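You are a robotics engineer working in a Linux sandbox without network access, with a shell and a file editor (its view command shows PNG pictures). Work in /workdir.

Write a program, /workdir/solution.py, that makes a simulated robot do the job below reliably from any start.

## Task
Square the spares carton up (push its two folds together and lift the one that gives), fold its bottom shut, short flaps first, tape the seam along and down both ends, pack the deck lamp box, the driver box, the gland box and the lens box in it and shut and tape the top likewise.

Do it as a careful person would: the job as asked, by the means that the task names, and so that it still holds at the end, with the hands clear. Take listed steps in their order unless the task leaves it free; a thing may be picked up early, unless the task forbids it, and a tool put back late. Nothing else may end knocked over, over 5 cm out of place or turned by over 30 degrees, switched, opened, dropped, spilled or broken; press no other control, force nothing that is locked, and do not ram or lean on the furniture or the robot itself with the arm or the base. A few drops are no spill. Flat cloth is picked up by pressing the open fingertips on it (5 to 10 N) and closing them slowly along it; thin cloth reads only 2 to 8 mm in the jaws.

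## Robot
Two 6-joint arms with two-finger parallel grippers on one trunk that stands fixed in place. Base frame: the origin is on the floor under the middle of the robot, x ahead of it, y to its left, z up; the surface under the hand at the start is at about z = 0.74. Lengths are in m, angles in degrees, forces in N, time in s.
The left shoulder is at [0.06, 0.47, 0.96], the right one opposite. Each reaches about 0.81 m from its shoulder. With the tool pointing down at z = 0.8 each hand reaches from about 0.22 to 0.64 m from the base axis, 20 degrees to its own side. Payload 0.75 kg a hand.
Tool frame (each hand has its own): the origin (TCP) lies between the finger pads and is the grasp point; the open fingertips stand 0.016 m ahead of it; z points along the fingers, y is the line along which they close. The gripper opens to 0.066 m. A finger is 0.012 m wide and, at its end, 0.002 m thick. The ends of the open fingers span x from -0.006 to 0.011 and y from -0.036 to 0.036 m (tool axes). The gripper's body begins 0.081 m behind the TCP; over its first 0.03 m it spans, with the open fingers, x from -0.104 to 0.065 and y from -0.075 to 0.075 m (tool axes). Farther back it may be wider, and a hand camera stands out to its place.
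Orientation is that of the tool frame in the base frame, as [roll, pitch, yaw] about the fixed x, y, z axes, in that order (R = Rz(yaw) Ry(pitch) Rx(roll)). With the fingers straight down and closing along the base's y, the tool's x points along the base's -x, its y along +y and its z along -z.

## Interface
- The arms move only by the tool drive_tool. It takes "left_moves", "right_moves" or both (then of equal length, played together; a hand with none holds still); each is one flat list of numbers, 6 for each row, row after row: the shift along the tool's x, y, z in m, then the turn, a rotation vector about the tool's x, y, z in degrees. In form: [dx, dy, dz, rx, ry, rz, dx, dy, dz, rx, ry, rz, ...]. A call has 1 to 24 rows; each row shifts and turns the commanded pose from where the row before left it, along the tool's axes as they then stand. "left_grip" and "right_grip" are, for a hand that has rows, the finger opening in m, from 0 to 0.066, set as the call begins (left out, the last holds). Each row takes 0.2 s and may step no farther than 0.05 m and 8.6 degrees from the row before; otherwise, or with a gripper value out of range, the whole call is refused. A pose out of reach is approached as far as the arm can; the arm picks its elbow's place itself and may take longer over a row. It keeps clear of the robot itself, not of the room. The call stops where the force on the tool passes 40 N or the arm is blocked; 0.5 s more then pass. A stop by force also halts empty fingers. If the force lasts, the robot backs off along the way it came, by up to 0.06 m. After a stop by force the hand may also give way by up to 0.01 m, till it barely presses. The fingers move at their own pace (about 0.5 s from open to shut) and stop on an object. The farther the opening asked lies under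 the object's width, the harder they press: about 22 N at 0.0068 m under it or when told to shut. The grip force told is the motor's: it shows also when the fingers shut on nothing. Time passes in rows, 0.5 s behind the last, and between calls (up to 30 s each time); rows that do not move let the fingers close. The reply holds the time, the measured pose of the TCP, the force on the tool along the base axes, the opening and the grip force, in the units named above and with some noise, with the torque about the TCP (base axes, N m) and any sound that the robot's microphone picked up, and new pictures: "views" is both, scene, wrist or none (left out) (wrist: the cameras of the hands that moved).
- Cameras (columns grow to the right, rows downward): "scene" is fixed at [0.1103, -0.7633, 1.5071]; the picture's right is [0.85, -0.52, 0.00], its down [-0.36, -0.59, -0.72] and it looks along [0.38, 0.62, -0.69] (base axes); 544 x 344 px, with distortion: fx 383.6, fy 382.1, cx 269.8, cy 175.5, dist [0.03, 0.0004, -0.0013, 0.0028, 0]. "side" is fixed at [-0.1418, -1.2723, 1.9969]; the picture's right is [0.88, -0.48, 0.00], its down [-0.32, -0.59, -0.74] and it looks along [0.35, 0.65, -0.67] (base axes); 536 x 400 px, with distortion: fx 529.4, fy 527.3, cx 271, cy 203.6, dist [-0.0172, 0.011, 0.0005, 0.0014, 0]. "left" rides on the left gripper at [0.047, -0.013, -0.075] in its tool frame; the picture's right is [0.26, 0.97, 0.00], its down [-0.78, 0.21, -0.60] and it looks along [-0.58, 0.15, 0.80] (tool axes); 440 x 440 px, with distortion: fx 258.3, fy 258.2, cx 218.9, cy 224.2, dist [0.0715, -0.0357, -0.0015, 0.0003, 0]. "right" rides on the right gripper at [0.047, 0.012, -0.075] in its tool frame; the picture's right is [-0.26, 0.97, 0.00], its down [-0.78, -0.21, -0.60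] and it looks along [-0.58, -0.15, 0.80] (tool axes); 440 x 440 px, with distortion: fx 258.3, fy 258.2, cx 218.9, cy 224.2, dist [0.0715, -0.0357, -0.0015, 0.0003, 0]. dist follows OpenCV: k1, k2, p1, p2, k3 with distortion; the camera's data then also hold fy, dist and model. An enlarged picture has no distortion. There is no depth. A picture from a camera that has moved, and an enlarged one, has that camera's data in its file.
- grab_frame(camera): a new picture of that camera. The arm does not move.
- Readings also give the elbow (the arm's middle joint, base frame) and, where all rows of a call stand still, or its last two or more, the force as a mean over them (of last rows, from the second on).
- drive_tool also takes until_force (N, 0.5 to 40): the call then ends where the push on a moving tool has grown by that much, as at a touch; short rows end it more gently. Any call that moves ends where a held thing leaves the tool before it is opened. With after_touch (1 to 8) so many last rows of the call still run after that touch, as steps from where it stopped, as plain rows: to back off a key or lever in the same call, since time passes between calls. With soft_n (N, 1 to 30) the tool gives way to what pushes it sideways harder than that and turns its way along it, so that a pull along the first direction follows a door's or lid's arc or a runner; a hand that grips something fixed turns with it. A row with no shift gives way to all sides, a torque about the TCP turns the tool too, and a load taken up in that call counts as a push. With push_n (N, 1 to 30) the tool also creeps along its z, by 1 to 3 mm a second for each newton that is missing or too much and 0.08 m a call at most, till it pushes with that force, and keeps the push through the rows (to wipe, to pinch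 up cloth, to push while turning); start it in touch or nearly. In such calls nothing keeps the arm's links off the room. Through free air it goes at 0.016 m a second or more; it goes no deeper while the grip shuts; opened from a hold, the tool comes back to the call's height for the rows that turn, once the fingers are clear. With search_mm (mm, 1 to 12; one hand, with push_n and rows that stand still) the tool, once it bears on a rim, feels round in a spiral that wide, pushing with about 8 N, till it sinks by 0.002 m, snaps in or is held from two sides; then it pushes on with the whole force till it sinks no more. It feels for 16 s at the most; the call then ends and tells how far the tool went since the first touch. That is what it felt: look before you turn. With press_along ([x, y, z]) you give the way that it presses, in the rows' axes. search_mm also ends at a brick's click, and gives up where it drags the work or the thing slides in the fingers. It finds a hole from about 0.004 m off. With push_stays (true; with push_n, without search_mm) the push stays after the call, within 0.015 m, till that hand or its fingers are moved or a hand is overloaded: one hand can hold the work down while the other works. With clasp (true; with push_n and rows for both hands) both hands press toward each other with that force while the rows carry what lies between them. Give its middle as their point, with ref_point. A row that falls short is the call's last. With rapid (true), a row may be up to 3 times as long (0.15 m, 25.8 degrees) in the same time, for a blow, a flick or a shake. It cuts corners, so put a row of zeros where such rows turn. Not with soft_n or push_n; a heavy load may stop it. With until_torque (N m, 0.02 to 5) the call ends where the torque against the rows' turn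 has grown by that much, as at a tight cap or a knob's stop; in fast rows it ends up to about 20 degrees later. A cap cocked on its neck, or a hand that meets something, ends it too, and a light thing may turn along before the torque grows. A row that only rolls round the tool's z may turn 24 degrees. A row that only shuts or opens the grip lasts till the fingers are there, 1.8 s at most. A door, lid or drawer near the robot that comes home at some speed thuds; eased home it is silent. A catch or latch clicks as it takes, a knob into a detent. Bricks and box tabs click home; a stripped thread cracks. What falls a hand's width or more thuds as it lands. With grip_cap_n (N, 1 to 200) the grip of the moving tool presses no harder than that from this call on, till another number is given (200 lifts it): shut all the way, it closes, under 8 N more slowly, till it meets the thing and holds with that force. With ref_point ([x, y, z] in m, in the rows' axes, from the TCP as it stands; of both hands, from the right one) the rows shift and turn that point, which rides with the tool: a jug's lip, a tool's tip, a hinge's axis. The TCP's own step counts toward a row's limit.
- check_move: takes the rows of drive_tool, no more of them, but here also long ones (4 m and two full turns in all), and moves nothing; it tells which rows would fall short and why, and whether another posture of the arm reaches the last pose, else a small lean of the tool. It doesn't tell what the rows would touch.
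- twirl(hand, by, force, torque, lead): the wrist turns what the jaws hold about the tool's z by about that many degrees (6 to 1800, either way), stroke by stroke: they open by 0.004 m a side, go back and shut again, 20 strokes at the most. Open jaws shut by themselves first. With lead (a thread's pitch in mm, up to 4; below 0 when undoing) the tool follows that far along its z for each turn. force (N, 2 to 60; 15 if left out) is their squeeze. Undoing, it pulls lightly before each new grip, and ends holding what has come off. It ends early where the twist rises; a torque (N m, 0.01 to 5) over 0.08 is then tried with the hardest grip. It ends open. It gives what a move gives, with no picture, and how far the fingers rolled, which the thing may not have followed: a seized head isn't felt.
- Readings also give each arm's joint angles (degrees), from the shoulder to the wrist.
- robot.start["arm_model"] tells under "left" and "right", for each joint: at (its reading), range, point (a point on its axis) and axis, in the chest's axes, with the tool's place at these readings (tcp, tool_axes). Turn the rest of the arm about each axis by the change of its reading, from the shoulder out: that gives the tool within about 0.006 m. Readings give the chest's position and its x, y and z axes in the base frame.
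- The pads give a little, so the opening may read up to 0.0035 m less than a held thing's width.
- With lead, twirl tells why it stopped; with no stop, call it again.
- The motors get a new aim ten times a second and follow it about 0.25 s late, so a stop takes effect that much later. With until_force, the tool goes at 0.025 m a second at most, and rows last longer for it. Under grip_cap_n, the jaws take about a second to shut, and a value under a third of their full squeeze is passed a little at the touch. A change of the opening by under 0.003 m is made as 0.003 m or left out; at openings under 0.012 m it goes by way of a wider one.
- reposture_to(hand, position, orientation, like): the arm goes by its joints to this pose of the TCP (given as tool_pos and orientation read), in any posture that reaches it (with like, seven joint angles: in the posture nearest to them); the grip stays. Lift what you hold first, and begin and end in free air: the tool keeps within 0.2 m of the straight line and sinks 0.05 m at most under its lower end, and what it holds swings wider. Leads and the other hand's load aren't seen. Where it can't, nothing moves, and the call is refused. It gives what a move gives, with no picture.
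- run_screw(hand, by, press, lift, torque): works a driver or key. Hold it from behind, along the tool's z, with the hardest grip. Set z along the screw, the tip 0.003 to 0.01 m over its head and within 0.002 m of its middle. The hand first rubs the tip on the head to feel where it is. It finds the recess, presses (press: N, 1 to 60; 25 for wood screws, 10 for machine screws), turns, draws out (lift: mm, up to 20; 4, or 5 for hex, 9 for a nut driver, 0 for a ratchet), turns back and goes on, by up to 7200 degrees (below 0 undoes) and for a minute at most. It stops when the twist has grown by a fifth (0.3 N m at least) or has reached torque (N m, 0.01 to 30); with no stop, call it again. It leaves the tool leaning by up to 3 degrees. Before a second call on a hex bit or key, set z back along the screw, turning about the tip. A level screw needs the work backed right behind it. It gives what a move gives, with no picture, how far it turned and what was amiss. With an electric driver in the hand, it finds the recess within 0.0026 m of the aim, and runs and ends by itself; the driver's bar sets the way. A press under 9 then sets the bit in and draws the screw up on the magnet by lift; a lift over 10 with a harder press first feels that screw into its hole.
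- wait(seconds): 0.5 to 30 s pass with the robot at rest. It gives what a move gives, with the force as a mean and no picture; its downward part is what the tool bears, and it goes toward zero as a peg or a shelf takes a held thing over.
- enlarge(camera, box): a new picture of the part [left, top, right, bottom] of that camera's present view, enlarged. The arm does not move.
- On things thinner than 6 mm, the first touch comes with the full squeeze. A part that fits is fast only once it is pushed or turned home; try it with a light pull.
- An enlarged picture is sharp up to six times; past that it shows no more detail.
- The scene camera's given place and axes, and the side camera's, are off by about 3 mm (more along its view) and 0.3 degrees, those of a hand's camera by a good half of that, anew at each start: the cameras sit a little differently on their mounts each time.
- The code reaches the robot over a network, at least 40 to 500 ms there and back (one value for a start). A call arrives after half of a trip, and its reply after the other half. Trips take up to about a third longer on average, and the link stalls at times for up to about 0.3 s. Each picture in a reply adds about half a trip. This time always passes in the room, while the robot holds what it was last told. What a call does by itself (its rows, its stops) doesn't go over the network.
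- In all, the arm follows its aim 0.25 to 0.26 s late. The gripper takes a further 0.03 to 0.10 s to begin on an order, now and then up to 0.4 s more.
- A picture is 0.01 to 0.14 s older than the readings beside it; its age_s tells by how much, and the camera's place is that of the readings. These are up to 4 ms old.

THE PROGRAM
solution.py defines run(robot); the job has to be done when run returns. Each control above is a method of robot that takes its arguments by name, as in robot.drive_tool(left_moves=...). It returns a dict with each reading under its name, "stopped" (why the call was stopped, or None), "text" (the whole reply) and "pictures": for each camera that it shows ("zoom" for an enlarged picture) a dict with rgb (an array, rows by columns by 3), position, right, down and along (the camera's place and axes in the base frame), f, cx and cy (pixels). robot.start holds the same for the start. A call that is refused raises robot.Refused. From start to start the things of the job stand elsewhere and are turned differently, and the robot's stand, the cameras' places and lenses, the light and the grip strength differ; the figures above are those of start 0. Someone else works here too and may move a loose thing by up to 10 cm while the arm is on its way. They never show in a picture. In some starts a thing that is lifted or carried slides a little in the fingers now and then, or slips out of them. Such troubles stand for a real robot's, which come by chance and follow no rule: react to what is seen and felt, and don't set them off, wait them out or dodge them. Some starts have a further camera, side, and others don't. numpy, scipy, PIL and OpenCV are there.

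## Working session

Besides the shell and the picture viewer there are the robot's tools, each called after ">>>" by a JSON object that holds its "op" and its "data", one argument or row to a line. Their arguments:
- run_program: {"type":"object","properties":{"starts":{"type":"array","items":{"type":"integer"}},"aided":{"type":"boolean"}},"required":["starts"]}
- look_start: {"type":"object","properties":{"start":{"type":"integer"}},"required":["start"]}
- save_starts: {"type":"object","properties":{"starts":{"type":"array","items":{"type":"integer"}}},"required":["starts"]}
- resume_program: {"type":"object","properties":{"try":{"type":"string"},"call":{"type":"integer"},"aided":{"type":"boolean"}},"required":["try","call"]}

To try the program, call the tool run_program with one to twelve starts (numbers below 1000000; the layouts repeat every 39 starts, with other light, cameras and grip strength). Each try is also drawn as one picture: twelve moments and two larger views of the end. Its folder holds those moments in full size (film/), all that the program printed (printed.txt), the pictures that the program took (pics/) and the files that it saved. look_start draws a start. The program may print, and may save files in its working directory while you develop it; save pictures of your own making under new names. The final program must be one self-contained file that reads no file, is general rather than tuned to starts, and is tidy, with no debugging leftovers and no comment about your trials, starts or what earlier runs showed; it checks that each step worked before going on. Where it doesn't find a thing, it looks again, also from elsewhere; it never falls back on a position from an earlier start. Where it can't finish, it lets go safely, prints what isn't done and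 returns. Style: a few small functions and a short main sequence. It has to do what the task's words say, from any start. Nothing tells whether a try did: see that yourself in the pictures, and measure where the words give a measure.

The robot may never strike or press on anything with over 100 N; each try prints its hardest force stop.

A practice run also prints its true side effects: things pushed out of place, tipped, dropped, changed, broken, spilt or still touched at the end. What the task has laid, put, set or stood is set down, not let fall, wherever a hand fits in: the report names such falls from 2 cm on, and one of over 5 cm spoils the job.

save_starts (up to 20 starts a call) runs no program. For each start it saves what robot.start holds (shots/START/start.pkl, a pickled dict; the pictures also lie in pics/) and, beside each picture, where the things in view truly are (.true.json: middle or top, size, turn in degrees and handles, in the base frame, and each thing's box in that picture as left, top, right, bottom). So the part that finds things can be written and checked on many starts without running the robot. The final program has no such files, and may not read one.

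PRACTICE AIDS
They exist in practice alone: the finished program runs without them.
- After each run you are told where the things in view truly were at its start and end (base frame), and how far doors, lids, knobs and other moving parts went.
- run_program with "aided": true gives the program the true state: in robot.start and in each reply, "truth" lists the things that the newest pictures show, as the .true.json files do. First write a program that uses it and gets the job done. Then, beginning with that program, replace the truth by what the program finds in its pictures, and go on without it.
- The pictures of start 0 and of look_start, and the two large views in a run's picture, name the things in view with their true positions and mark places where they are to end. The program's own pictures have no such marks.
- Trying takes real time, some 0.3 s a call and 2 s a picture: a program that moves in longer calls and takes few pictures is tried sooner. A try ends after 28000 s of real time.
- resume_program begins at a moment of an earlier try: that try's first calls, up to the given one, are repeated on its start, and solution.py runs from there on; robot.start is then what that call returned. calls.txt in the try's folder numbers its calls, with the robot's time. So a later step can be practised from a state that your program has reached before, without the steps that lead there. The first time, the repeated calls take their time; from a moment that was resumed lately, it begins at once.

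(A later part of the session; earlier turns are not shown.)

>>> {"op": "run_program", "data": {
  "starts": [1040,1032,1027,1036,1014,1031,1043,1050,1018,1021,1025,1052]
}}

```text
start 1040: the program ran to its end; ended at 508 s after 245 calls; force stops 0; side effects: none; picture: runs/093_start1040/film.png
truly, at the start (base frame, m): spares carton middle [0.273, -0.207, 0.742], turned -85.0 degrees; deck lamp box middle [0.318, 0.05, 0.761], turned 29.0 degrees; spares carton inside top [0.228, -0.21, 0.818], turned -85.0 degrees; driver box middle [0.52, 0.09, 0.755], turned -2.0 degrees; gland box middle [0.232, 0.228, 0.756], turned -76.0 degrees; lens box middle [0.444, 0.016, 0.753], turned -167.0 degrees; leaflet middle [0.56, -0.253, 0.873], turned -97.0 degrees; spares carton back top flap middle [0.374, -0.349, 0.751], turned to 0.0 degrees (shut 90.0, open 0.0); spares carton right top flap middle [0.373, -0.384, 0.744], turned to -0.0 degrees (shut 90.0, open 0.0); spares carton back wall middle [0.285, -0.356, 0.751], turned to 178.0 degrees (shut 90.0, open 0.0); spares carton right wall middle [0.288, -0.391, 0.744], turned to 2.0 degrees (shut 90.0, open 0.0); spares carton front top flap middle [0.361, -0.199, 0.742], turned to 0.0 degrees (shut 90.0, open 0.0); red tape gun middle [0.407, -0.575, 0.769], turned 8.0 degrees; spares carton left top flap middle [0.355, -0.165, 0.748], turned to 0.0 degrees (shut 90.0, open 0.0); spares carton back bottom flap middle [0.197, -0.363, 0.751], turned to 0.0 degrees (shut 90.0, open 0.0); spares carton right bottom flap middle [0.204, -0.398, 0.744], turned to -0.0 degrees (shut 90.0, open 0.0)
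truly, at the end (base frame, m): spares carton middle [0.231, -0.176, 0.866], turned -64.0 degrees; deck lamp box middle [0.445, 0.284, 0.761], turned 1.0 degrees; spares carton inside top [0.3, -0.142, 0.911], turned -64.0 degrees; driver box middle [0.365, 0.29, 0.755], turned -88.0 degrees; gland box middle [0.284, 0.286, 0.756], turned 1.0 degrees; lens box middle [0.523, 0.287, 0.753], turned 91.0 degrees; spares carton front bottom flap middle [0.231, -0.176, 0.955], turned to 0.4 degrees (shut 90.0, open 0.0); spares carton left bottom flap middle [0.268, -0.074, 0.911], turned to 93.2 degrees (shut 90.0, open 0.0); spares carton left wall middle [0.251, -0.04, 0.866], turned to 91.5 degrees (shut 90.0, open 0.0); spares carton right bottom flap middle [0.331, -0.207, 0.911], turned to 93.3 degrees (shut 90.0, open 0.0); spares carton back bottom flap middle [0.368, -0.105, 0.955], turned to 0.0 degrees (shut 90.0, open 0.0); spares carton right wall middle [0.348, -0.241, 0.866], turned to 91.5 degrees (shut 90.0, open 0.0); spares carton left top flap middle [0.251, -0.04, 0.782], turned to -0.0 degrees (shut 90.0, open 0.0); spares carton back wall middle [0.368, -0.105, 0.866], turned to 88.5 degrees (shut 90.0, open 0.0); spares carton front top flap middle [0.231, -0.176, 0.778], turned to 0.6 degrees (shut 90.0, open 0.0); spares carton right top flap middle [0.348, -0.241, 0.782], turned to -0.0 degrees (shut 90.0, open 0.0)
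truly, parts that move: spares carton back top flap turns from 90 (shut) to 0 (open) degrees: 0 at the start, -0.9 to 0.5 on the way, 0.5 at the end; spares carton right top flap turns from 90 (shut) to 0 (open) degrees: -0 at the start, -0 to -0 on the way, -0 at the end; spares carton back wall turns from 90 (shut) to 0 (open) degrees: 178 at the start, 45 to 178 on the way, 88.5 at the end; spares carton right wall turns from 90 (shut) to 0 (open) degrees: 2 at the start, 2 to 135 on the way, 91.5 at the end; spares carton front top flap turns from 90 (shut) to 0 (open) degrees: 0 at the start, 0 to 1.4 on the way, 0.6 at the end; spares carton left top flap turns from 90 (shut) to 0 (open) degrees: 0 at the start, 0 to 0 on the way, -0 at the end; spares carton back bottom flap turns from 90 (shut) to 0 (open) degrees: 0 at the start, 0 to 0 on the way, 0 at the end; spares carton right bottom flap turns from 90 (shut) to 0 (open) degrees: -0 at the start, -11.6 to 153.3 on the way, 93.3 at the end
Done: squaring the carton up.
Gave up: the flaps couldn't be folded shut. Not done: shutting its bottom, taping its bottom, packing the boxes, shutting its top, taping its top.

start 1032: the program ran to its end; ended at 916 s after 532 calls; force stops 0; side effects: none; picture: runs/093_start1032/film.png
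truly, at the start (base frame, m): spares carton middle [0.272, -0.229, 0.742], turned -87.0 degrees; deck lamp box middle [0.364, -0.045, 0.761], turned -86.0 degrees; spares carton inside top [0.227, -0.232, 0.818], turned -87.0 degrees; driver box middle [0.327, 0.072, 0.755], turned 25.0 degrees; gland box middle [0.392, 0.168, 0.756], turned 170.0 degrees; lens box middle [0.528, 0.045, 0.753], turned -59.0 degrees; leaflet middle [0.593, -0.267, 0.873], turned -92.0 degrees; spares carton back top flap middle [0.369, -0.374, 0.751], turned to 0.0 degrees (shut 90.0, open 0.0); spares carton right top flap middle [0.367, -0.409, 0.744], turned to -0.0 degrees (shut 90.0, open 0.0); spares carton back wall middle [0.281, -0.379, 0.751], turned to 178.0 degrees (shut 90.0, open 0.0); spares carton right wall middle [0.283, -0.414, 0.744], turned to 2.0 degrees (shut 90.0, open 0.0); red tape gun middle [0.384, -0.612, 0.769], turned -9.0 degrees; spares carton front top flap middle [0.361, -0.224, 0.742], turned to 0.0 degrees (shut 90.0, open 0.0); spares carton left top flap middle [0.355, -0.189, 0.748], turned to 0.0 degrees (shut 90.0, open 0.0); spares carton left wall middle [0.27, -0.194, 0.748], turned to 2.0 degrees (shut 90.0, open 0.0); spares carton back bottom flap middle [0.192, -0.384, 0.751], turned to 0.0 degrees (shut 90.0, open 0.0)
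truly, at the end (base frame, m): spares carton middle [0.392, -0.104, 0.792], turned -66.0 degrees; deck lamp box middle [0.276, -0.136, 0.767], turned 115.0 degrees; spares carton inside top [0.322, -0.135, 0.748], turned -66.0 degrees; driver box middle [0.38, -0.206, 0.762], turned 25.0 degrees; gland box middle [0.347, -0.099, 0.762], turned -69.0 degrees; lens box middle [0.359, -0.154, 0.759], turned 25.0 degrees; spares carton left top flap middle [0.294, -0.07, 0.838], turned to 91.5 degrees (shut 90.0, open 0.0); spares carton right top flap middle [0.352, -0.206, 0.839], turned to 90.3 degrees (shut 90.0, open 0.0); spares carton left wall middle [0.277, -0.036, 0.792], turned to 87.8 degrees (shut 90.0, open 0.0); spares carton right wall middle [0.369, -0.24, 0.792], turned to 87.8 degrees (shut 90.0, open 0.0); spares carton front top flap middle [0.357, -0.12, 0.843], turned to 90.3 degrees (shut 90.0, open 0.0); spares carton back top flap middle [0.289, -0.156, 0.843], turned to 90.0 degrees (shut 90.0, open 0.0); leaflet middle [0.593, -0.267, 0.873], turned -92.0 degrees; spares carton left bottom flap middle [0.294, -0.07, 0.745], turned to 89.7 degrees (shut 90.0, open 0.0); red tape gun middle [0.38, -0.619, 0.769], turned -11.0 degrees; spares carton back wall middle [0.254, -0.172, 0.792], turned to 92.2 degrees (shut 90.0, open 0.0)
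truly, parts that move: spares carton back top flap turns from 90 (shut) to 0 (open) degrees: 0 at the start, -0.7 to 90.3 on the way, 90 at the end; spares carton right top flap turns from 90 (shut) to 0 (open) degrees: -0 at the start, -10.2 to 143.6 on the way, 90.3 at the end; spares carton back wall turns from 90 (shut) to 0 (open) degrees: 178 at the start, 45 to 178 on the way, 92.2 at the end; spares carton right wall turns from 90 (shut) to 0 (open) degrees: 2 at the start, 2 to 135 on the way, 87.8 at the end; spares carton front top flap turns from 90 (shut) to 0 (open) degrees: 0 at the start, 0 to 90.4 on the way, 90.3 at the end; spares carton left top flap turns from 90 (shut) to 0 (open) degrees: 0 at the start, -10.7 to 151.9 on the way, 91.5 at the end; spares carton left wall turns from 90 (shut) to 0 (open) degrees: 2 at the start, 2 to 135 on the way, 87.8 at the end; spares carton back bottom flap turns from 90 (shut) to 0 (open) degrees: 0 at the start, 0 to 90.4 on the way, 90 at the end
Done: squaring the carton up.
Done: shutting its bottom.
Done: taping its bottom.
Done: packing the boxes.
Done: shutting its top.
Done: taping its top.

start 1027: the program ran to its end; ended at 959 s after 563 calls; force stops 0; side effects: none; picture: runs/093_start1027/film.png
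truly, at the start (base frame, m): spares carton middle [0.454, -0.168, 0.742], turned -104.0 degrees; deck lamp box middle [0.461, 0.046, 0.761], turned 52.0 degrees; spares carton inside top [0.411, -0.157, 0.818], turned -104.0 degrees; driver box middle [0.535, 0.142, 0.755], turned 24.0 degrees; gland box middle [0.43, 0.14, 0.756], turned -88.0 degrees; lens box middle [0.658, 0.187, 0.753], turned -123.0 degrees; spares carton front bottom flap middle [0.368, -0.146, 0.742], turned to 0.0 degrees (shut 90.0, open 0.0); spares carton back bottom flap middle [0.331, -0.291, 0.751], turned to 0.0 degrees (shut 90.0, open 0.0); spares carton left bottom flap middle [0.381, -0.113, 0.748], turned to 0.0 degrees (shut 90.0, open 0.0); spares carton back wall middle [0.417, -0.313, 0.751], turned to 178.0 degrees (shut 90.0, open 0.0); spares carton left wall middle [0.463, -0.134, 0.748], turned to 2.0 degrees (shut 90.0, open 0.0); spares carton right wall middle [0.408, -0.347, 0.744], turned to 2.0 degrees (shut 90.0, open 0.0); spares carton front top flap middle [0.54, -0.19, 0.742], turned to 0.0 degrees (shut 90.0, open 0.0); spares carton left top flap middle [0.545, -0.155, 0.748], turned to 0.0 degrees (shut 90.0, open 0.0); spares carton back top flap middle [0.503, -0.335, 0.751], turned to 0.0 degrees (shut 90.0, open 0.0); spares carton right top flap middle [0.49, -0.368, 0.744], turned to -0.0 degrees (shut 90.0, open 0.0)
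truly, at the end (base frame, m): spares carton middle [0.444, -0.063, 0.792], turned -58.0 degrees; deck lamp box middle [0.339, -0.108, 0.767], turned -146.0 degrees; spares carton inside top [0.379, -0.104, 0.748], turned -58.0 degrees; driver box middle [0.45, -0.162, 0.762], turned 32.0 degrees; gland box middle [0.396, -0.065, 0.762], turned -60.0 degrees; lens box middle [0.42, -0.113, 0.759], turned -147.0 degrees; spares carton left top flap middle [0.342, -0.043, 0.838], turned to 91.5 degrees (shut 90.0, open 0.0); spares carton right top flap middle [0.419, -0.169, 0.839], turned to 90.4 degrees (shut 90.0, open 0.0); spares carton left wall middle [0.32, -0.012, 0.792], turned to 87.8 degrees (shut 90.0, open 0.0); spares carton right wall middle [0.441, -0.201, 0.792], turned to 87.8 degrees (shut 90.0, open 0.0); spares carton back top flap middle [0.349, -0.129, 0.843], turned to 90.0 degrees (shut 90.0, open 0.0); spares carton front top flap middle [0.412, -0.083, 0.843], turned to 90.3 degrees (shut 90.0, open 0.0); red tape gun middle [0.493, -0.532, 0.769], turned 8.0 degrees; spares carton left bottom flap middle [0.342, -0.043, 0.745], turned to 89.7 degrees (shut 90.0, open 0.0); spares carton back wall middle [0.317, -0.15, 0.792], turned to 92.2 degrees (shut 90.0, open 0.0); spares carton back bottom flap middle [0.349, -0.129, 0.742], turned to 90.0 degrees (shut 90.0, open 0.0)
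truly, parts that move: spares carton front bottom flap turns from 90 (shut) to 0 (open) degrees: 0 at the start, 0 to 90.3 on the way, 90 at the end; spares carton back bottom flap turns from 90 (shut) to 0 (open) degrees: 0 at the start, 0 to 90.4 on the way, 90 at the end; spares carton left bottom flap turns from 90 (shut) to 0 (open) degrees: 0 at the start, -10.5 to 147.2 on the way, 89.7 at the end; spares carton back wall turns from 90 (shut) to 0 (open) degrees: 178 at the start, 45 to 178 on the way, 92.2 at the end; spares carton left wall turns from 90 (shut) to 0 (open) degrees: 2 at the start, 2 to 135 on the way, 87.8 at the end; spares carton right wall turns from 90 (shut) to 0 (open) degrees: 2 at the start, 2 to 135 on the way, 87.8 at the end; spares carton front top flap turns from 90 (shut) to 0 (open) degrees: 0 at the start, -0.5 to 90.4 on the way, 90.3 at the end; spares carton left top flap turns from 90 (shut) to 0 (open) degrees: 0 at the start, -10.3 to 152.4 on the way, 91.5 at the end
Done: squaring the carton up.
Done: shutting its bottom.
Done: taping its bottom.
Done: packing the boxes.
Done: shutting its top.
Done: taping its top.

start 1036: the program ran to its end; ended at 505 s after 231 calls; force stops 0; side effects: none; picture: runs/093_start1036/film.png
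truly, at the start (base frame, m): spares carton middle [0.431, -0.069, 0.742], turned -79.0 degrees; deck lamp box middle [0.382, 0.276, 0.761], turned -120.0 degrees; spares carton inside top [0.387, -0.077, 0.818], turned -79.0 degrees; driver box middle [0.554, 0.178, 0.755], turned 97.0 degrees; gland box middle [0.392, 0.177, 0.756], turned -95.0 degrees; lens box middle [0.588, 0.088, 0.753], turned 1.0 degrees; spares carton front bottom flap middle [0.344, -0.086, 0.742], turned to 0.0 degrees (shut 90.0, open 0.0); spares carton back bottom flap middle [0.373, -0.233, 0.751], turned to 0.0 degrees (shut 90.0, open 0.0); spares carton left bottom flap middle [0.341, -0.051, 0.748], turned to 0.0 degrees (shut 90.0, open 0.0); spares carton back wall middle [0.46, -0.216, 0.751], turned to 178.0 degrees (shut 90.0, open 0.0); spares carton left wall middle [0.424, -0.034, 0.748], turned to 2.0 degrees (shut 90.0, open 0.0); spares carton front top flap middle [0.518, -0.052, 0.742], turned to 0.0 degrees (shut 90.0, open 0.0); spares carton back top flap middle [0.547, -0.199, 0.751], turned to 0.0 degrees (shut 90.0, open 0.0); spares carton left top flap middle [0.508, -0.018, 0.748], turned to 0.0 degrees (shut 90.0, open 0.0); leaflet middle [0.751, -0.112, 0.873], turned -88.0 degrees; red tape gun middle [0.517, -0.502, 0.769], turned 26.0 degrees
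truly, at the end (base frame, m): spares carton middle [0.301, -0.172, 0.866], turned -52.0 degrees; deck lamp box middle [0.376, 0.277, 0.761], turned -116.0 degrees; spares carton inside top [0.362, -0.125, 0.911], turned -52.0 degrees; driver box middle [0.458, 0.283, 0.755], turned 90.0 degrees; gland box middle [0.532, 0.283, 0.756], turned -176.0 degrees; lens box middle [0.602, 0.281, 0.753], turned -90.0 degrees; spares carton front bottom flap middle [0.301, -0.172, 0.955], turned to 0.2 degrees (shut 90.0, open 0.0); spares carton left bottom flap middle [0.317, -0.066, 0.913], turned to 89.7 degrees (shut 90.0, open 0.0); spares carton left wall middle [0.294, -0.036, 0.866], turned to 90.3 degrees (shut 90.0, open 0.0); spares carton back bottom flap middle [0.422, -0.077, 0.955], turned to 0.0 degrees (shut 90.0, open 0.0); spares carton right bottom flap middle [0.407, -0.183, 0.911], turned to 93.1 degrees (shut 90.0, open 0.0); spares carton right wall middle [0.43, -0.213, 0.866], turned to 90.3 degrees (shut 90.0, open 0.0); spares carton back wall middle [0.422, -0.077, 0.866], turned to 89.7 degrees (shut 90.0, open 0.0); spares carton left top flap middle [0.294, -0.036, 0.782], turned to -0.0 degrees (shut 90.0, open 0.0); spares carton front top flap middle [0.302, -0.171, 0.778], turned to 1.0 degrees (shut 90.0, open 0.0); spares carton right top flap middle [0.43, -0.213, 0.782], turned to -0.0 degrees (shut 90.0, open 0.0)
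truly, parts that move: spares carton front bottom flap turns from 90 (shut) to 0 (open) degrees: 0 at the start, 0 to 0.2 on the way, 0.2 at the end; spares carton back bottom flap turns from 90 (shut) to 0 (open) degrees: 0 at the start, 0 to 0 on the way, 0 at the end; spares carton left bottom flap turns from 90 (shut) to 0 (open) degrees: 0 at the start, -11.4 to 147.8 on the way, 89.7 at the end; spares carton back wall turns from 90 (shut) to 0 (open) degrees: 178 at the start, 45 to 178 on the way, 89.7 at the end; spares carton left wall turns from 90 (shut) to 0 (open) degrees: 2 at the start, 2 to 135 on the way, 90.3 at the end; spares carton front top flap turns from 90 (shut) to 0 (open) degrees: 0 at the start, 0 to 1 on the way, 1 at the end; spares carton back top flap turns from 90 (shut) to 0 (open) degrees: 0 at the start, 0 to 1 on the way, 0.2 at the end; spares carton left top flap turns from 90 (shut) to 0 (open) degrees: 0 at the start, 0 to 0 on the way, -0 at the end
Done: squaring the carton up.
Gave up: the flaps couldn't be folded shut. Not done: shutting its bottom, taping its bottom, packing the boxes, shutting its top, taping its top.

start 1014: the program ran to its end; ended at 632 s after 333 calls; force stops 0; side effects: none; picture: runs/093_start1014/film.png
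truly, at the start (base frame, m): spares carton middle [0.434, -0.234, 0.742], turned -100.0 degrees; deck lamp box middle [0.365, -0.034, 0.761], turned -167.0 degrees; spares carton inside top [0.39, -0.227, 0.818], turned -100.0 degrees; driver box middle [0.467, -0.026, 0.755], turned -89.0 degrees; gland box middle [0.399, 0.186, 0.756], turned -107.0 degrees; lens box middle [0.571, 0.065, 0.753], turned -167.0 degrees; spares carton back wall middle [0.409, -0.382, 0.751], turned to 178.0 degrees (shut 90.0, open 0.0); spares carton right wall middle [0.403, -0.417, 0.744], turned to 2.0 degrees (shut 90.0, open 0.0); spares carton back bottom flap middle [0.321, -0.367, 0.751], turned to 0.0 degrees (shut 90.0, open 0.0); spares carton back top flap middle [0.496, -0.397, 0.751], turned to 0.0 degrees (shut 90.0, open 0.0); spares carton right bottom flap middle [0.319, -0.402, 0.744], turned to -0.0 degrees (shut 90.0, open 0.0); spares carton right top flap middle [0.487, -0.431, 0.744], turned to -0.0 degrees (shut 90.0, open 0.0); spares carton left wall middle [0.439, -0.2, 0.748], turned to 2.0 degrees (shut 90.0, open 0.0); spares carton front bottom flap middle [0.346, -0.219, 0.742], turned to 0.0 degrees (shut 90.0, open 0.0); spares carton front top flap middle [0.521, -0.249, 0.742], turned to 0.0 degrees (shut 90.0, open 0.0); spares carton left bottom flap middle [0.356, -0.185, 0.748], turned to 0.0 degrees (shut 90.0, open 0.0)
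truly, at the end (base frame, m): spares carton middle [0.298, -0.163, 0.866], turned -58.0 degrees; deck lamp box middle [0.458, 0.287, 0.761], turned -180.0 degrees; spares carton inside top [0.363, -0.122, 0.911], turned -58.0 degrees; driver box middle [0.378, 0.288, 0.755], turned -90.0 degrees; gland box middle [0.298, 0.289, 0.756], turned 180.0 degrees; lens box middle [0.538, 0.291, 0.753], turned 90.0 degrees; spares carton left bottom flap middle [0.324, -0.063, 0.912], turned to 91.8 degrees (shut 90.0, open 0.0); spares carton front bottom flap middle [0.324, -0.146, 0.94], turned to 53.3 degrees (shut 90.0, open 0.0); spares carton left wall middle [0.305, -0.03, 0.866], turned to 87.4 degrees (shut 90.0, open 0.0); spares carton right bottom flap middle [0.405, -0.186, 0.911], turned to 93.0 degrees (shut 90.0, open 0.0); spares carton back bottom flap middle [0.406, -0.102, 0.941], turned to 51.9 degrees (shut 90.0, open 0.0); spares carton right wall middle [0.424, -0.219, 0.866], turned to 87.4 degrees (shut 90.0, open 0.0); spares carton left top flap middle [0.305, -0.03, 0.782], turned to 0.0 degrees (shut 90.0, open 0.0); spares carton back wall middle [0.431, -0.086, 0.866], turned to 92.6 degrees (shut 90.0, open 0.0); spares carton front top flap middle [0.299, -0.162, 0.778], turned to 2.0 degrees (shut 90.0, open 0.0); spares carton right top flap middle [0.424, -0.219, 0.782], turned to 0.1 degrees (shut 90.0, open 0.0)
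truly, parts that move: spares carton back wall turns from 90 (shut) to 0 (open) degrees: 178 at the start, 45 to 178 on the way, 92.6 at the end; spares carton right wall turns from 90 (shut) to 0 (open) degrees: 2 at the start, 2 to 135 on the way, 87.4 at the end; spares carton back bottom flap turns from 90 (shut) to 0 (open) degrees: 0 at the start, 0 to 89.6 on the way, 51.9 at the end; spares carton back top flap turns from 90 (shut) to 0 (open) degrees: 0 at the start, -0.2 to 2.8 on the way, 0.5 at the end; spares carton right bottom flap turns from 90 (shut) to 0 (open) degrees: -0 at the start, -11.5 to 154 on the way, 93 at the end; spares carton right top flap turns from 90 (shut) to 0 (open) degrees: -0 at the start, -0 to 0.1 on the way, 0.1 at the end; spares carton left wall turns from 90 (shut) to 0 (open) degrees: 2 at the start, 2 to 135 on the way, 87.4 at the end; spares carton front bottom flap turns from 90 (shut) to 0 (open) degrees: 0 at the start, 0 to 90.4 on the way, 53.3 at the end
Done: squaring the carton up.
Gave up: the flaps couldn't be folded shut. Not done: shutting its bottom, taping its bottom, packing the boxes, shutting its top, taping its top.

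start 1031: the program ran to its end; ended at 972 s after 544 calls; force stops 0; side effects: none; picture: runs/093_start1031/film.png
truly, at the start (base frame, m): spares carton middle [0.388, -0.272, 0.742], turned -120.0 degrees; deck lamp box middle [0.369, -0.009, 0.761], turned -2.0 degrees; spares carton inside top [0.349, -0.25, 0.818], turned -120.0 degrees; driver box middle [0.225, 0.043, 0.755], turned 113.0 degrees; gland box middle [0.235, 0.212, 0.756], turned -87.0 degrees; lens box middle [0.412, -0.08, 0.753], turned -174.0 degrees; spares carton back wall middle [0.313, -0.402, 0.751], turned to 178.0 degrees (shut 90.0, open 0.0); spares carton left wall middle [0.405, -0.241, 0.748], turned to 2.0 degrees (shut 90.0, open 0.0); spares carton left bottom flap middle [0.332, -0.199, 0.748], turned to 0.0 degrees (shut 90.0, open 0.0); spares carton front top flap middle [0.465, -0.316, 0.742], turned to 0.0 degrees (shut 90.0, open 0.0); spares carton left top flap middle [0.479, -0.284, 0.748], turned to 0.0 degrees (shut 90.0, open 0.0); spares carton back top flap middle [0.39, -0.446, 0.751], turned to 0.0 degrees (shut 90.0, open 0.0); spares carton front bottom flap middle [0.311, -0.228, 0.742], turned to 0.0 degrees (shut 90.0, open 0.0); spares carton back bottom flap middle [0.236, -0.358, 0.751], turned to 0.0 degrees (shut 90.0, open 0.0); spares carton right wall middle [0.296, -0.433, 0.744], turned to 2.0 degrees (shut 90.0, open 0.0); spares carton right top flap middle [0.37, -0.475, 0.744], turned to -0.0 degrees (shut 90.0, open 0.0)
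truly, at the end (base frame, m): spares carton middle [0.383, -0.108, 0.792], turned -67.0 degrees; deck lamp box middle [0.272, -0.138, 0.767], turned -156.0 degrees; spares carton inside top [0.312, -0.138, 0.748], turned -67.0 degrees; driver box middle [0.373, -0.209, 0.762], turned -155.0 degrees; gland box middle [0.332, -0.106, 0.762], turned 112.0 degrees; lens box middle [0.35, -0.158, 0.759], turned -155.0 degrees; spares carton left top flap middle [0.286, -0.073, 0.839], turned to 90.0 degrees (shut 90.0, open 0.0); spares carton right top flap middle [0.341, -0.209, 0.839], turned to 90.0 degrees (shut 90.0, open 0.0); spares carton left wall middle [0.27, -0.038, 0.792], turned to 87.6 degrees (shut 90.0, open 0.0); spares carton right wall middle [0.357, -0.244, 0.792], turned to 87.6 degrees (shut 90.0, open 0.0); spares carton front top flap middle [0.348, -0.123, 0.843], turned to 90.3 degrees (shut 90.0, open 0.0); spares carton back top flap middle [0.279, -0.159, 0.843], turned to 90.0 degrees (shut 90.0, open 0.0); spares carton left bottom flap middle [0.286, -0.073, 0.745], turned to 89.7 degrees (shut 90.0, open 0.0); spares carton back wall middle [0.244, -0.174, 0.792], turned to 92.4 degrees (shut 90.0, open 0.0); red tape gun middle [0.446, -0.64, 0.769], turned 7.0 degrees; spares carton front bottom flap middle [0.348, -0.123, 0.742], turned to 90.0 degrees (shut 90.0, open 0.0)
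truly, parts that move: spares carton back wall turns from 90 (shut) to 0 (open) degrees: 178 at the start, 45 to 178 on the way, 92.4 at the end; spares carton left wall turns from 90 (shut) to 0 (open) degrees: 2 at the start, 2 to 135 on the way, 87.6 at the end; spares carton left bottom flap turns from 90 (shut) to 0 (open) degrees: 0 at the start, -9.8 to 147.4 on the way, 89.7 at the end; spares carton front top flap turns from 90 (shut) to 0 (open) degrees: 0 at the start, -0.4 to 90.3 on the way, 90.3 at the end; spares carton left top flap turns from 90 (shut) to 0 (open) degrees: 0 at the start, -11.3 to 149.4 on the way, 90 at the end; spares carton back top flap turns from 90 (shut) to 0 (open) degrees: 0 at the start, 0 to 90.3 on the way, 90 at the end; spares carton front bottom flap turns from 90 (shut) to 0 (open) degrees: 0 at the start, 0 to 90.3 on the way, 90 at the end; spares carton back bottom flap turns from 90 (shut) to 0 (open) degrees: 0 at the start, 0 to 90.3 on the way, 90 at the end
Done: squaring the carton up.
Done: shutting its bottom.
Done: taping its bottom.
Done: packing the boxes.
Done: shutting its top.
Done: taping its top.

start 1043: the program ran to its end; ended at 969 s after 548 calls; force stops 0; side effects: none; picture: runs/093_start1043/film.png
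truly, at the start (base frame, m): spares carton middle [0.361, -0.195, 0.742], turned -90.0 degrees; deck lamp box middle [0.286, -0.003, 0.761], turned 77.0 degrees; spares carton inside top [0.316, -0.195, 0.818], turned -90.0 degrees; driver box middle [0.422, 0.051, 0.755], turned 127.0 degrees; gland box middle [0.335, 0.192, 0.756], turned -134.0 degrees; lens box middle [0.241, 0.115, 0.753], turned -103.0 degrees; spares carton back wall middle [0.36, -0.345, 0.751], turned to 178.0 degrees (shut 90.0, open 0.0); spares carton back top flap middle [0.449, -0.345, 0.751], turned to 0.0 degrees (shut 90.0, open 0.0); spares carton right wall middle [0.36, -0.38, 0.744], turned to 2.0 degrees (shut 90.0, open 0.0); spares carton back bottom flap middle [0.271, -0.345, 0.751], turned to 0.0 degrees (shut 90.0, open 0.0); spares carton right top flap middle [0.445, -0.381, 0.744], turned to -0.0 degrees (shut 90.0, open 0.0); spares carton right bottom flap middle [0.275, -0.38, 0.744], turned to -0.0 degrees (shut 90.0, open 0.0); spares carton left wall middle [0.361, -0.16, 0.748], turned to 2.0 degrees (shut 90.0, open 0.0); spares carton left bottom flap middle [0.276, -0.16, 0.748], turned to 0.0 degrees (shut 90.0, open 0.0); spares carton front top flap middle [0.449, -0.196, 0.742], turned to 0.0 degrees (shut 90.0, open 0.0); spares carton left top flap middle [0.446, -0.16, 0.748], turned to 0.0 degrees (shut 90.0, open 0.0)
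truly, at the end (base frame, m): spares carton middle [0.375, -0.122, 0.792], turned -65.0 degrees; deck lamp box middle [0.255, -0.156, 0.767], turned -63.0 degrees; spares carton inside top [0.305, -0.154, 0.748], turned -65.0 degrees; driver box middle [0.362, -0.221, 0.762], turned -155.0 degrees; gland box middle [0.318, -0.119, 0.762], turned -69.0 degrees; lens box middle [0.337, -0.171, 0.759], turned 26.0 degrees; spares carton right top flap middle [0.336, -0.224, 0.839], turned to 90.4 degrees (shut 90.0, open 0.0); spares carton left top flap middle [0.276, -0.089, 0.838], turned to 91.8 degrees (shut 90.0, open 0.0); spares carton left wall middle [0.259, -0.055, 0.792], turned to 87.7 degrees (shut 90.0, open 0.0); spares carton right wall middle [0.354, -0.258, 0.792], turned to 87.7 degrees (shut 90.0, open 0.0); spares carton back top flap middle [0.273, -0.176, 0.843], turned to 90.0 degrees (shut 90.0, open 0.0); spares carton front top flap middle [0.34, -0.138, 0.843], turned to 90.4 degrees (shut 90.0, open 0.0); red tape gun middle [0.35, -0.587, 0.769], turned 8.0 degrees; spares carton left bottom flap middle [0.276, -0.089, 0.745], turned to 89.7 degrees (shut 90.0, open 0.0); spares carton back wall middle [0.238, -0.192, 0.792], turned to 92.3 degrees (shut 90.0, open 0.0); spares carton back bottom flap middle [0.273, -0.176, 0.742], turned to 90.0 degrees (shut 90.0, open 0.0)
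truly, parts that move: spares carton back wall turns from 90 (shut) to 0 (open) degrees: 178 at the start, 45 to 178 on the way, 92.3 at the end; spares carton back top flap turns from 90 (shut) to 0 (open) degrees: 0 at the start, -0.3 to 90.4 on the way, 90 at the end; spares carton right wall turns from 90 (shut) to 0 (open) degrees: 2 at the start, 2 to 135 on the way, 87.7 at the end; spares carton back bottom flap turns from 90 (shut) to 0 (open) degrees: 0 at the start, 0 to 90.4 on the way, 90 at the end; spares carton right top flap turns from 90 (shut) to 0 (open) degrees: -0 at the start, -10.9 to 143.9 on the way, 90.4 at the end; spares carton right bottom flap turns from 90 (shut) to 0 (open) degrees: -0 at the start, -10.8 to 153.7 on the way, 89.7 at the end; spares carton left wall turns from 90 (shut) to 0 (open) degrees: 2 at the start, 2 to 135 on the way, 87.7 at the end; spares carton left bottom flap turns from 90 (shut) to 0 (open) degrees: 0 at the start, -11.3 to 152.4 on the way, 89.7 at the end
Done: squaring the carton up.
Done: shutting its bottom.
Done: taping its bottom.
Done: packing the boxes.
Done: shutting its top.
Done: taping its top.

start 1050: the program ran to its end; ended at 825 s after 500 calls; force stops 4, the hardest at 43 N; side effects: wj carton back is still touched; picture: runs/093_start1050/film.png
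truly, at the start (base frame, m): spares carton middle [0.34, -0.165, 0.742], turned -66.0 degrees; deck lamp box middle [0.241, 0.052, 0.761], turned 103.0 degrees; spares carton inside top [0.3, -0.183, 0.818], turned -66.0 degrees; driver box middle [0.28, 0.209, 0.755], turned 161.0 degrees; gland box middle [0.494, 0.114, 0.756], turned 93.0 degrees; lens box middle [0.361, 0.1, 0.753], turned 151.0 degrees; spares carton left wall middle [0.326, -0.133, 0.748], turned to 2.0 degrees (shut 90.0, open 0.0); spares carton back wall middle [0.402, -0.301, 0.751], turned to 178.0 degrees (shut 90.0, open 0.0); spares carton front top flap middle [0.421, -0.128, 0.742], turned to 0.0 degrees (shut 90.0, open 0.0); spares carton left top flap middle [0.403, -0.098, 0.748], turned to 0.0 degrees (shut 90.0, open 0.0); spares carton front bottom flap middle [0.26, -0.202, 0.742], turned to 0.0 degrees (shut 90.0, open 0.0); spares carton left bottom flap middle [0.249, -0.168, 0.748], turned to 0.0 degrees (shut 90.0, open 0.0); spares carton back top flap middle [0.483, -0.264, 0.751], turned to 0.0 degrees (shut 90.0, open 0.0); spares carton back bottom flap middle [0.322, -0.338, 0.751], turned to 0.0 degrees (shut 90.0, open 0.0); leaflet middle [0.717, -0.128, 0.873], turned -91.0 degrees; red tape gun middle [0.45, -0.536, 0.769], turned 16.0 degrees
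truly, at the end (base frame, m): spares carton middle [0.337, 0.019, 0.852], turned -125.0 degrees; deck lamp box middle [0.26, 0.124, 0.777], turned -32.0 degrees; spares carton inside top [0.258, 0.037, 0.815], turned -125.0 degrees; driver box middle [0.369, 0.207, 0.755], turned 94.0 degrees; gland box middle [0.378, 0.29, 0.756], turned -14.0 degrees; lens box middle [0.446, 0.283, 0.753], turned 90.0 degrees; spares carton back top flap middle [0.251, 0.136, 0.914], turned to 30.8 degrees (shut 90.0, open 0.0); spares carton right wall middle [0.223, -0.009, 0.924], turned to 87.8 degrees (shut 90.0, open 0.0); spares carton right top flap middle [0.251, 0.038, 0.988], turned to -0.8 degrees (shut 90.0, open 0.0); spares carton left top flap middle [0.353, 0.182, 0.836], turned to -14.3 degrees (shut 90.0, open 0.0); spares carton back wall middle [0.207, 0.101, 0.85], turned to 92.2 degrees (shut 90.0, open 0.0); spares carton front top flap middle [0.368, 0.069, 0.92], turned to -1.2 degrees (shut 90.0, open 0.0); spares carton right bottom flap middle [0.223, -0.011, 0.863], turned to 89.7 degrees (shut 90.0, open 0.0); spares carton left wall middle [0.321, 0.129, 0.778], turned to 87.8 degrees (shut 90.0, open 0.0); spares carton back bottom flap middle [0.222, 0.051, 0.813], turned to 89.9 degrees (shut 90.0, open 0.0); spares carton front bottom flap middle [0.289, 0.012, 0.812], turned to 90.0 degrees (shut 90.0, open 0.0)
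truly, parts that move: spares carton left wall turns from 90 (shut) to 0 (open) degrees: 2 at the start, 2 to 135 on the way, 87.8 at the end; spares carton back wall turns from 90 (shut) to 0 (open) degrees: 178 at the start, 45 to 178 on the way, 92.2 at the end; spares carton front top flap turns from 90 (shut) to 0 (open) degrees: 0 at the start, -1.3 to 4.6 on the way, -1.2 at the end; spares carton left top flap turns from 90 (shut) to 0 (open) degrees: 0 at the start, -25.1 to 0.5 on the way, -14.3 at the end; spares carton front bottom flap turns from 90 (shut) to 0 (open) degrees: 0 at the start, 0 to 90.3 on the way, 90 at the end; spares carton left bottom flap turns from 90 (shut) to 0 (open) degrees: 0 at the start, -10.2 to 147.1 on the way, 89.7 at the end; spares carton back top flap turns from 90 (shut) to 0 (open) degrees: 0 at the start, -0.3 to 61.3 on the way, 30.8 at the end; spares carton back bottom flap turns from 90 (shut) to 0 (open) degrees: 0 at the start, 0 to 90.4 on the way, 89.9 at the end
Done: squaring the carton up.
Done: shutting its bottom.
Done: taping its bottom.
Broke off: a move was cut short (stopped in row 6 (left hand): the held thing left the tool; the commanded pose is now the measured one).
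Broke off: a move was cut short (stopped in row 10 (left hand): the force on the tool passed its limit at 41 N (the readings are from after the stop); the commanded pose is now the measured one).
Broke off: a move was cut short (stopped in row 10 (left hand): the force on the tool passed its limit at 43 N (the readings are from after the stop); the commanded pose is now the measured one).
Broke off: a move was cut short (stopped in row 10 (left hand): the force on the tool passed its limit at 42 N (the readings are from after the stop); the commanded pose is now the measured one).
Broke off: a move was cut short (stopped in row 7 (left hand): the force on the tool passed its limit at 41 N (the readings are from after the stop); the commanded pose is now the measured one).
Broke off: the gland box doesn't go down in the carton.
Gave up: the carton wasn't found. Not done: packing the boxes, shutting its top, taping its top.

start 1018: the program ran to its end; ended at 1146 s after 554 calls; force stops 0; side effects: none; picture: runs/093_start1018/film.png
truly, at the start (base frame, m): spares carton middle [0.341, -0.141, 0.742], turned -110.0 degrees; deck lamp box middle [0.239, 0.1, 0.761], turned -5.0 degrees; spares carton inside top [0.299, -0.126, 0.818], turned -110.0 degrees; driver box middle [0.339, 0.1, 0.755], turned 49.0 degrees; gland box middle [0.426, 0.211, 0.756], turned -165.0 degrees; lens box middle [0.514, 0.025, 0.753], turned 22.0 degrees; spares carton back top flap middle [0.373, -0.312, 0.751], turned to 0.0 degrees (shut 90.0, open 0.0); spares carton front top flap middle [0.425, -0.172, 0.742], turned to 0.0 degrees (shut 90.0, open 0.0); spares carton left top flap middle [0.433, -0.138, 0.748], turned to 0.0 degrees (shut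 90.0, open 0.0); spares carton back wall middle [0.289, -0.282, 0.751], turned to 178.0 degrees (shut 90.0, open 0.0); spares carton right top flap middle [0.357, -0.344, 0.744], turned to -0.0 degrees (shut 90.0, open 0.0); spares carton left wall middle [0.354, -0.108, 0.748], turned to 2.0 degrees (shut 90.0, open 0.0); spares carton left bottom flap middle [0.274, -0.079, 0.748], turned to 0.0 degrees (shut 90.0, open 0.0); spares carton back bottom flap middle [0.206, -0.251, 0.751], turned to 0.0 degrees (shut 90.0, open 0.0); spares carton front bottom flap middle [0.258, -0.11, 0.742], turned to 0.0 degrees (shut 90.0, open 0.0); leaflet middle [0.722, -0.209, 0.873], turned -90.0 degrees
truly, at the end (base frame, m): spares carton middle [0.386, -0.114, 0.792], turned -67.0 degrees; deck lamp box middle [0.264, -0.146, 0.767], turned -67.0 degrees; spares carton inside top [0.315, -0.145, 0.748], turned -67.0 degrees; driver box middle [0.371, -0.214, 0.762], turned -157.0 degrees; gland box middle [0.329, -0.112, 0.762], turned -67.0 degrees; lens box middle [0.347, -0.164, 0.759], turned 25.0 degrees; spares carton left top flap middle [0.287, -0.078, 0.838], turned to 92.0 degrees (shut 90.0, open 0.0); spares carton right top flap middle [0.345, -0.214, 0.839], turned to 90.0 degrees (shut 90.0, open 0.0); spares carton left wall middle [0.271, -0.044, 0.792], turned to 88.8 degrees (shut 90.0, open 0.0); spares carton right wall middle [0.36, -0.249, 0.792], turned to 88.8 degrees (shut 90.0, open 0.0); red tape gun middle [0.42, -0.557, 0.769], turned 12.0 degrees; spares carton back top flap middle [0.281, -0.163, 0.843], turned to 89.9 degrees (shut 90.0, open 0.0); spares carton front top flap middle [0.351, -0.129, 0.843], turned to 90.3 degrees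 (shut 90.0, open 0.0); spares carton left bottom flap middle [0.287, -0.078, 0.745], turned to 89.7 degrees (shut 90.0, open 0.0); spares carton back wall middle [0.246, -0.178, 0.792], turned to 91.2 degrees (shut 90.0, open 0.0); spares carton front bottom flap middle [0.351, -0.129, 0.742], turned to 90.0 degrees (shut 90.0, open 0.0)
truly, parts that move: spares carton back top flap turns from 90 (shut) to 0 (open) degrees: 0 at the start, -0.1 to 90.3 on the way, 89.9 at the end; spares carton front top flap turns from 90 (shut) to 0 (open) degrees: 0 at the start, 0 to 90.3 on the way, 90.3 at the end; spares carton left top flap turns from 90 (shut) to 0 (open) degrees: 0 at the start, -9.9 to 152.5 on the way, 92 at the end; spares carton back wall turns from 90 (shut) to 0 (open) degrees: 178 at the start, 45 to 178 on the way, 91.2 at the end; spares carton right top flap turns from 90 (shut) to 0 (open) degrees: -0 at the start, -10.9 to 143.6 on the way, 90 at the end; spares carton left wall turns from 90 (shut) to 0 (open) degrees: 2 at the start, 2 to 135 on the way, 88.8 at the end; spares carton left bottom flap turns from 90 (shut) to 0 (open) degrees: 0 at the start, -9.8 to 147.2 on the way, 89.7 at the end; spares carton back bottom flap turns from 90 (shut) to 0 (open) degrees: 0 at the start, 0 to 90.3 on the way, 90 at the end
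Done: squaring the carton up.
Done: shutting its bottom.
Done: taping its bottom.
Done: packing the boxes.
Done: shutting its top.
Done: taping its top.

start 1021: the program ran to its end; ended at 930 s after 550 calls; force stops 0; side effects: none; picture: runs/093_start1021/film.png
truly, at the start (base frame, m): spares carton middle [0.497, -0.298, 0.742], turned -75.0 degrees; deck lamp box middle [0.387, -0.071, 0.761], turned -25.0 degrees; spares carton inside top [0.454, -0.309, 0.818], turned -75.0 degrees; driver box middle [0.601, 0.068, 0.755], turned 116.0 degrees; gland box middle [0.497, 0.003, 0.756], turned -151.0 degrees; lens box middle [0.612, -0.073, 0.753], turned -120.0 degrees; spares carton back bottom flap middle [0.45, -0.466, 0.751], turned to 0.0 degrees (shut 90.0, open 0.0); spares carton right bottom flap middle [0.463, -0.498, 0.744], turned to -0.0 degrees (shut 90.0, open 0.0); spares carton front bottom flap middle [0.411, -0.321, 0.742], turned to 0.0 degrees (shut 90.0, open 0.0); spares carton back wall middle [0.536, -0.443, 0.751], turned to 178.0 degrees (shut 90.0, open 0.0); spares carton left bottom flap middle [0.406, -0.286, 0.748], turned to 0.0 degrees (shut 90.0, open 0.0); spares carton left wall middle [0.488, -0.264, 0.748], turned to 2.0 degrees (shut 90.0, open 0.0); spares carton back top flap middle [0.622, -0.42, 0.751], turned to 0.0 degrees (shut 90.0, open 0.0); red tape gun middle [0.516, -0.667, 0.769], turned 0.0 degrees; spares carton front top flap middle [0.583, -0.275, 0.742], turned to 0.0 degrees (shut 90.0, open 0.0); spares carton left top flap middle [0.57, -0.242, 0.748], turned to 0.0 degrees (shut 90.0, open 0.0)
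truly, at the end (base frame, m): spares carton middle [0.514, -0.036, 0.792], turned -52.0 degrees; deck lamp box middle [0.398, -0.089, 0.767], turned 127.0 degrees; spares carton inside top [0.454, -0.083, 0.748], turned -52.0 degrees; driver box middle [0.534, -0.129, 0.762], turned -144.0 degrees; gland box middle [0.457, -0.04, 0.763], turned -59.0 degrees; lens box middle [0.491, -0.081, 0.759], turned 37.0 degrees; spares carton left top flap middle [0.407, -0.024, 0.845], turned to 81.7 degrees (shut 90.0, open 0.0); spares carton back top flap middle [0.399, -0.123, 0.88], turned to 13.2 degrees (shut 90.0, open 0.0); spares carton left wall middle [0.384, 0.006, 0.792], turned to 90.8 degrees (shut 90.0, open 0.0); spares carton front top flap middle [0.504, -0.044, 0.879], turned to 21.0 degrees (shut 90.0, open 0.0); spares carton back wall middle [0.392, -0.128, 0.792], turned to 89.2 degrees (shut 90.0, open 0.0); spares carton left bottom flap middle [0.407, -0.024, 0.745], turned to 89.7 degrees (shut 90.0, open 0.0); spares carton right top flap middle [0.499, -0.14, 0.842], turned to 86.5 degrees (shut 90.0, open 0.0); spares carton back bottom flap middle [0.422, -0.105, 0.742], turned to 90.0 degrees (shut 90.0, open 0.0)
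truly, parts that move: spares carton back bottom flap turns from 90 (shut) to 0 (open) degrees: 0 at the start, 0 to 90.4 on the way, 90 at the end; spares carton right bottom flap turns from 90 (shut) to 0 (open) degrees: -0 at the start, -11.2 to 153.7 on the way, 89.7 at the end; spares carton front bottom flap turns from 90 (shut) to 0 (open) degrees: 0 at the start, 0 to 90.3 on the way, 90 at the end; spares carton back wall turns from 90 (shut) to 0 (open) degrees: 178 at the start, 45 to 178 on the way, 89.2 at the end; spares carton left bottom flap turns from 90 (shut) to 0 (open) degrees: 0 at the start, -11.9 to 146.3 on the way, 89.7 at the end; spares carton left wall turns from 90 (shut) to 0 (open) degrees: 2 at the start, 2 to 135 on the way, 90.8 at the end; spares carton back top flap turns from 90 (shut) to 0 (open) degrees: 0 at the start, -1.2 to 28.9 on the way, 13.2 at the end; spares carton front top flap turns from 90 (shut) to 0 (open) degrees: 0 at the start, -0.5 to 43.7 on the way, 21 at the end
Done: squaring the carton up.
Done: shutting its bottom.
Done: taping its bottom.
Broke off: a move was cut short (stopped in row 5 (left hand): the held thing left the tool; the commanded pose is now the measured one).
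Done: packing the boxes.
Gave up: the carton couldn't be slid into place. Not done: shutting its top, taping its top.

start 1025: the program ran to its end; ended at 1185 s after 663 calls; force stops 0; side effects: none; picture: runs/093_start1025/film.png
truly, at the start (base frame, m): spares carton middle [0.42, -0.181, 0.742], turned -110.0 degrees; deck lamp box middle [0.335, 0.071, 0.761], turned 134.0 degrees; spares carton inside top [0.379, -0.166, 0.818], turned -110.0 degrees; driver box middle [0.437, 0.016, 0.755], turned -5.0 degrees; gland box middle [0.544, 0.1, 0.756], turned -177.0 degrees; lens box middle [0.515, 0.191, 0.753], turned 163.0 degrees; spares carton back top flap middle [0.452, -0.353, 0.751], turned to 0.0 degrees (shut 90.0, open 0.0); spares carton right top flap middle [0.436, -0.384, 0.744], turned to -0.0 degrees (shut 90.0, open 0.0); spares carton back wall middle [0.369, -0.322, 0.751], turned to 178.0 degrees (shut 90.0, open 0.0); spares carton right wall middle [0.356, -0.355, 0.744], turned to 2.0 degrees (shut 90.0, open 0.0); red tape gun middle [0.525, -0.493, 0.769], turned 26.0 degrees; spares carton front top flap middle [0.504, -0.212, 0.742], turned to 0.0 degrees (shut 90.0, open 0.0); spares carton back bottom flap middle [0.285, -0.291, 0.751], turned to 0.0 degrees (shut 90.0, open 0.0); spares carton left top flap middle [0.512, -0.178, 0.748], turned to 0.0 degrees (shut 90.0, open 0.0); spares carton left bottom flap middle [0.353, -0.119, 0.748], turned to 0.0 degrees (shut 90.0, open 0.0); spares carton right bottom flap middle [0.277, -0.325, 0.744], turned to -0.0 degrees (shut 90.0, open 0.0)
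truly, at the end (base frame, m): spares carton middle [0.406, -0.075, 0.792], turned -63.0 degrees; deck lamp box middle [0.296, -0.114, 0.767], turned -62.0 degrees; spares carton inside top [0.338, -0.109, 0.748], turned -63.0 degrees; driver box middle [0.404, -0.175, 0.762], turned 29.0 degrees; gland box middle [0.359, -0.079, 0.762], turned -63.0 degrees; lens box middle [0.375, -0.128, 0.76], turned -152.0 degrees; spares carton left top flap middle [0.307, -0.045, 0.839], turned to 90.0 degrees (shut 90.0, open 0.0); spares carton right top flap middle [0.371, -0.178, 0.839], turned to 90.0 degrees (shut 90.0, open 0.0); spares carton left wall middle [0.289, -0.012, 0.792], turned to 87.6 degrees (shut 90.0, open 0.0); spares carton right wall middle [0.389, -0.212, 0.792], turned to 87.6 degrees (shut 90.0, open 0.0); spares carton front top flap middle [0.372, -0.092, 0.843], turned to 90.3 degrees (shut 90.0, open 0.0); spares carton back top flap middle [0.306, -0.131, 0.843], turned to 90.0 degrees (shut 90.0, open 0.0); red tape gun middle [0.534, -0.5, 0.769], turned 24.0 degrees; spares carton left bottom flap middle [0.307, -0.045, 0.745], turned to 89.7 degrees (shut 90.0, open 0.0); spares carton back wall middle [0.272, -0.149, 0.792], turned to 92.4 degrees (shut 90.0, open 0.0); spares carton front bottom flap middle [0.372, -0.092, 0.742], turned to 90.0 degrees (shut 90.0, open 0.0)
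truly, parts that move: spares carton back top flap turns from 90 (shut) to 0 (open) degrees: 0 at the start, -0.4 to 90.3 on the way, 90 at the end; spares carton right top flap turns from 90 (shut) to 0 (open) degrees: -0 at the start, -10.4 to 143.8 on the way, 90 at the end; spares carton back wall turns from 90 (shut) to 0 (open) degrees: 178 at the start, 45 to 178 on the way, 92.4 at the end; spares carton right wall turns from 90 (shut) to 0 (open) degrees: 2 at the start, 2 to 135 on the way, 87.6 at the end; spares carton front top flap turns from 90 (shut) to 0 (open) degrees: 0 at the start, 0 to 90.3 on the way, 90.3 at the end; spares carton back bottom flap turns from 90 (shut) to 0 (open) degrees: 0 at the start, 0 to 90.4 on the way, 90 at the end; spares carton left top flap turns from 90 (shut) to 0 (open) degrees: 0 at the start, -10.4 to 149.7 on the way, 90 at the end; spares carton left bottom flap turns from 90 (shut) to 0 (open) degrees: 0 at the start, -10.3 to 147.5 on the way, 89.7 at the end
Done: squaring the carton up.
Done: shutting its bottom.
Done: taping its bottom.
Done: packing the boxes.
Done: shutting its top.
Broke off: a move was cut short (stopped in row 1 (right hand): the held thing left the tool; the commanded pose is now the measured one).
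Done: taping its top.

start 1052: the program ran to its end; ended at 1246 s after 657 calls; force stops 0; side effects: none; picture: runs/093_start1052/film.png
truly, at the start (base frame, m): spares carton middle [0.396, -0.298, 0.742], turned -109.0 degrees; deck lamp box middle [0.509, -0.122, 0.761], turned -151.0 degrees; spares carton inside top [0.354, -0.283, 0.818], turned -109.0 degrees; driver box middle [0.353, 0.03, 0.755], turned -166.0 degrees; gland box middle [0.22, 0.06, 0.756], turned -149.0 degrees; lens box middle [0.546, -0.049, 0.753], turned -3.0 degrees; spares carton back top flap middle [0.431, -0.468, 0.751], turned to 0.0 degrees (shut 90.0, open 0.0); spares carton back wall middle [0.347, -0.439, 0.751], turned to 178.0 degrees (shut 90.0, open 0.0); spares carton front top flap middle [0.48, -0.327, 0.742], turned to 0.0 degrees (shut 90.0, open 0.0); spares carton right wall middle [0.335, -0.473, 0.744], turned to 2.0 degrees (shut 90.0, open 0.0); leaflet middle [0.714, -0.35, 0.873], turned -90.0 degrees; spares carton left top flap middle [0.487, -0.292, 0.748], turned to 0.0 degrees (shut 90.0, open 0.0); red tape gun middle [0.354, -0.686, 0.769], turned 10.0 degrees; spares carton left wall middle [0.407, -0.264, 0.748], turned to 2.0 degrees (shut 90.0, open 0.0); spares carton left bottom flap middle [0.327, -0.237, 0.748], turned to 0.0 degrees (shut 90.0, open 0.0); spares carton back bottom flap middle [0.263, -0.41, 0.751], turned to 0.0 degrees (shut 90.0, open 0.0)
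truly, at the end (base frame, m): spares carton middle [0.412, -0.107, 0.792], turned -65.0 degrees; deck lamp box middle [0.302, -0.137, 0.767], turned 27.0 degrees; spares carton inside top [0.342, -0.139, 0.748], turned -65.0 degrees; driver box middle [0.411, -0.199, 0.762], turned -156.0 degrees; gland box middle [0.364, -0.102, 0.762], turned -63.0 degrees; lens box middle [0.381, -0.152, 0.759], turned 28.0 degrees; spares carton left top flap middle [0.314, -0.074, 0.839], turned to 89.8 degrees (shut 90.0, open 0.0); spares carton left wall middle [0.297, -0.04, 0.792], turned to 88.0 degrees (shut 90.0, open 0.0); spares carton back top flap middle [0.309, -0.159, 0.843], turned to 89.8 degrees (shut 90.0, open 0.0); spares carton right top flap middle [0.373, -0.209, 0.839], turned to 89.8 degrees (shut 90.0, open 0.0); spares carton front top flap middle [0.377, -0.123, 0.843], turned to 90.1 degrees (shut 90.0, open 0.0); spares carton back wall middle [0.275, -0.175, 0.793], turned to 92.0 degrees (shut 90.0, open 0.0); spares carton right wall middle [0.39, -0.243, 0.792], turned to 88.0 degrees (shut 90.0, open 0.0); spares carton left bottom flap middle [0.314, -0.074, 0.745], turned to 89.7 degrees (shut 90.0, open 0.0); spares carton back bottom flap middle [0.309, -0.16, 0.742], turned to 89.9 degrees (shut 90.0, open 0.0); spares carton front bottom flap middle [0.377, -0.123, 0.742], turned to 90.0 degrees (shut 90.0, open 0.0)
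truly, parts that move: spares carton back top flap turns from 90 (shut) to 0 (open) degrees: 0 at the start, -0.6 to 90.3 on the way, 89.8 at the end; spares carton back wall turns from 90 (shut) to 0 (open) degrees: 178 at the start, 45 to 178 on the way, 92 at the end; spares carton front top flap turns from 90 (shut) to 0 (open) degrees: 0 at the start, -0.1 to 90.3 on the way, 90.1 at the end; spares carton right wall turns from 90 (shut) to 0 (open) degrees: 2 at the start, 2 to 135 on the way, 88 at the end; spares carton left top flap turns from 90 (shut) to 0 (open) degrees: 0 at the start, -10.1 to 147.7 on the way, 89.8 at the end; spares carton left wall turns from 90 (shut) to 0 (open) degrees: 2 at the start, 2 to 135 on the way, 88 at the end; spares carton left bottom flap turns from 90 (shut) to 0 (open) degrees: 0 at the start, -9.9 to 145.7 on the way, 89.7 at the end; spares carton back bottom flap turns from 90 (shut) to 0 (open) degrees: 0 at the start, 0 to 90.4 on the way, 89.9 at the end
Done: squaring the carton up.
Done: shutting its bottom.
Done: taping its bottom.
Done: packing the boxes.
Done: shutting its top.
Gave up: the carton couldn't be slid into place. Not done: taping its top.
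```

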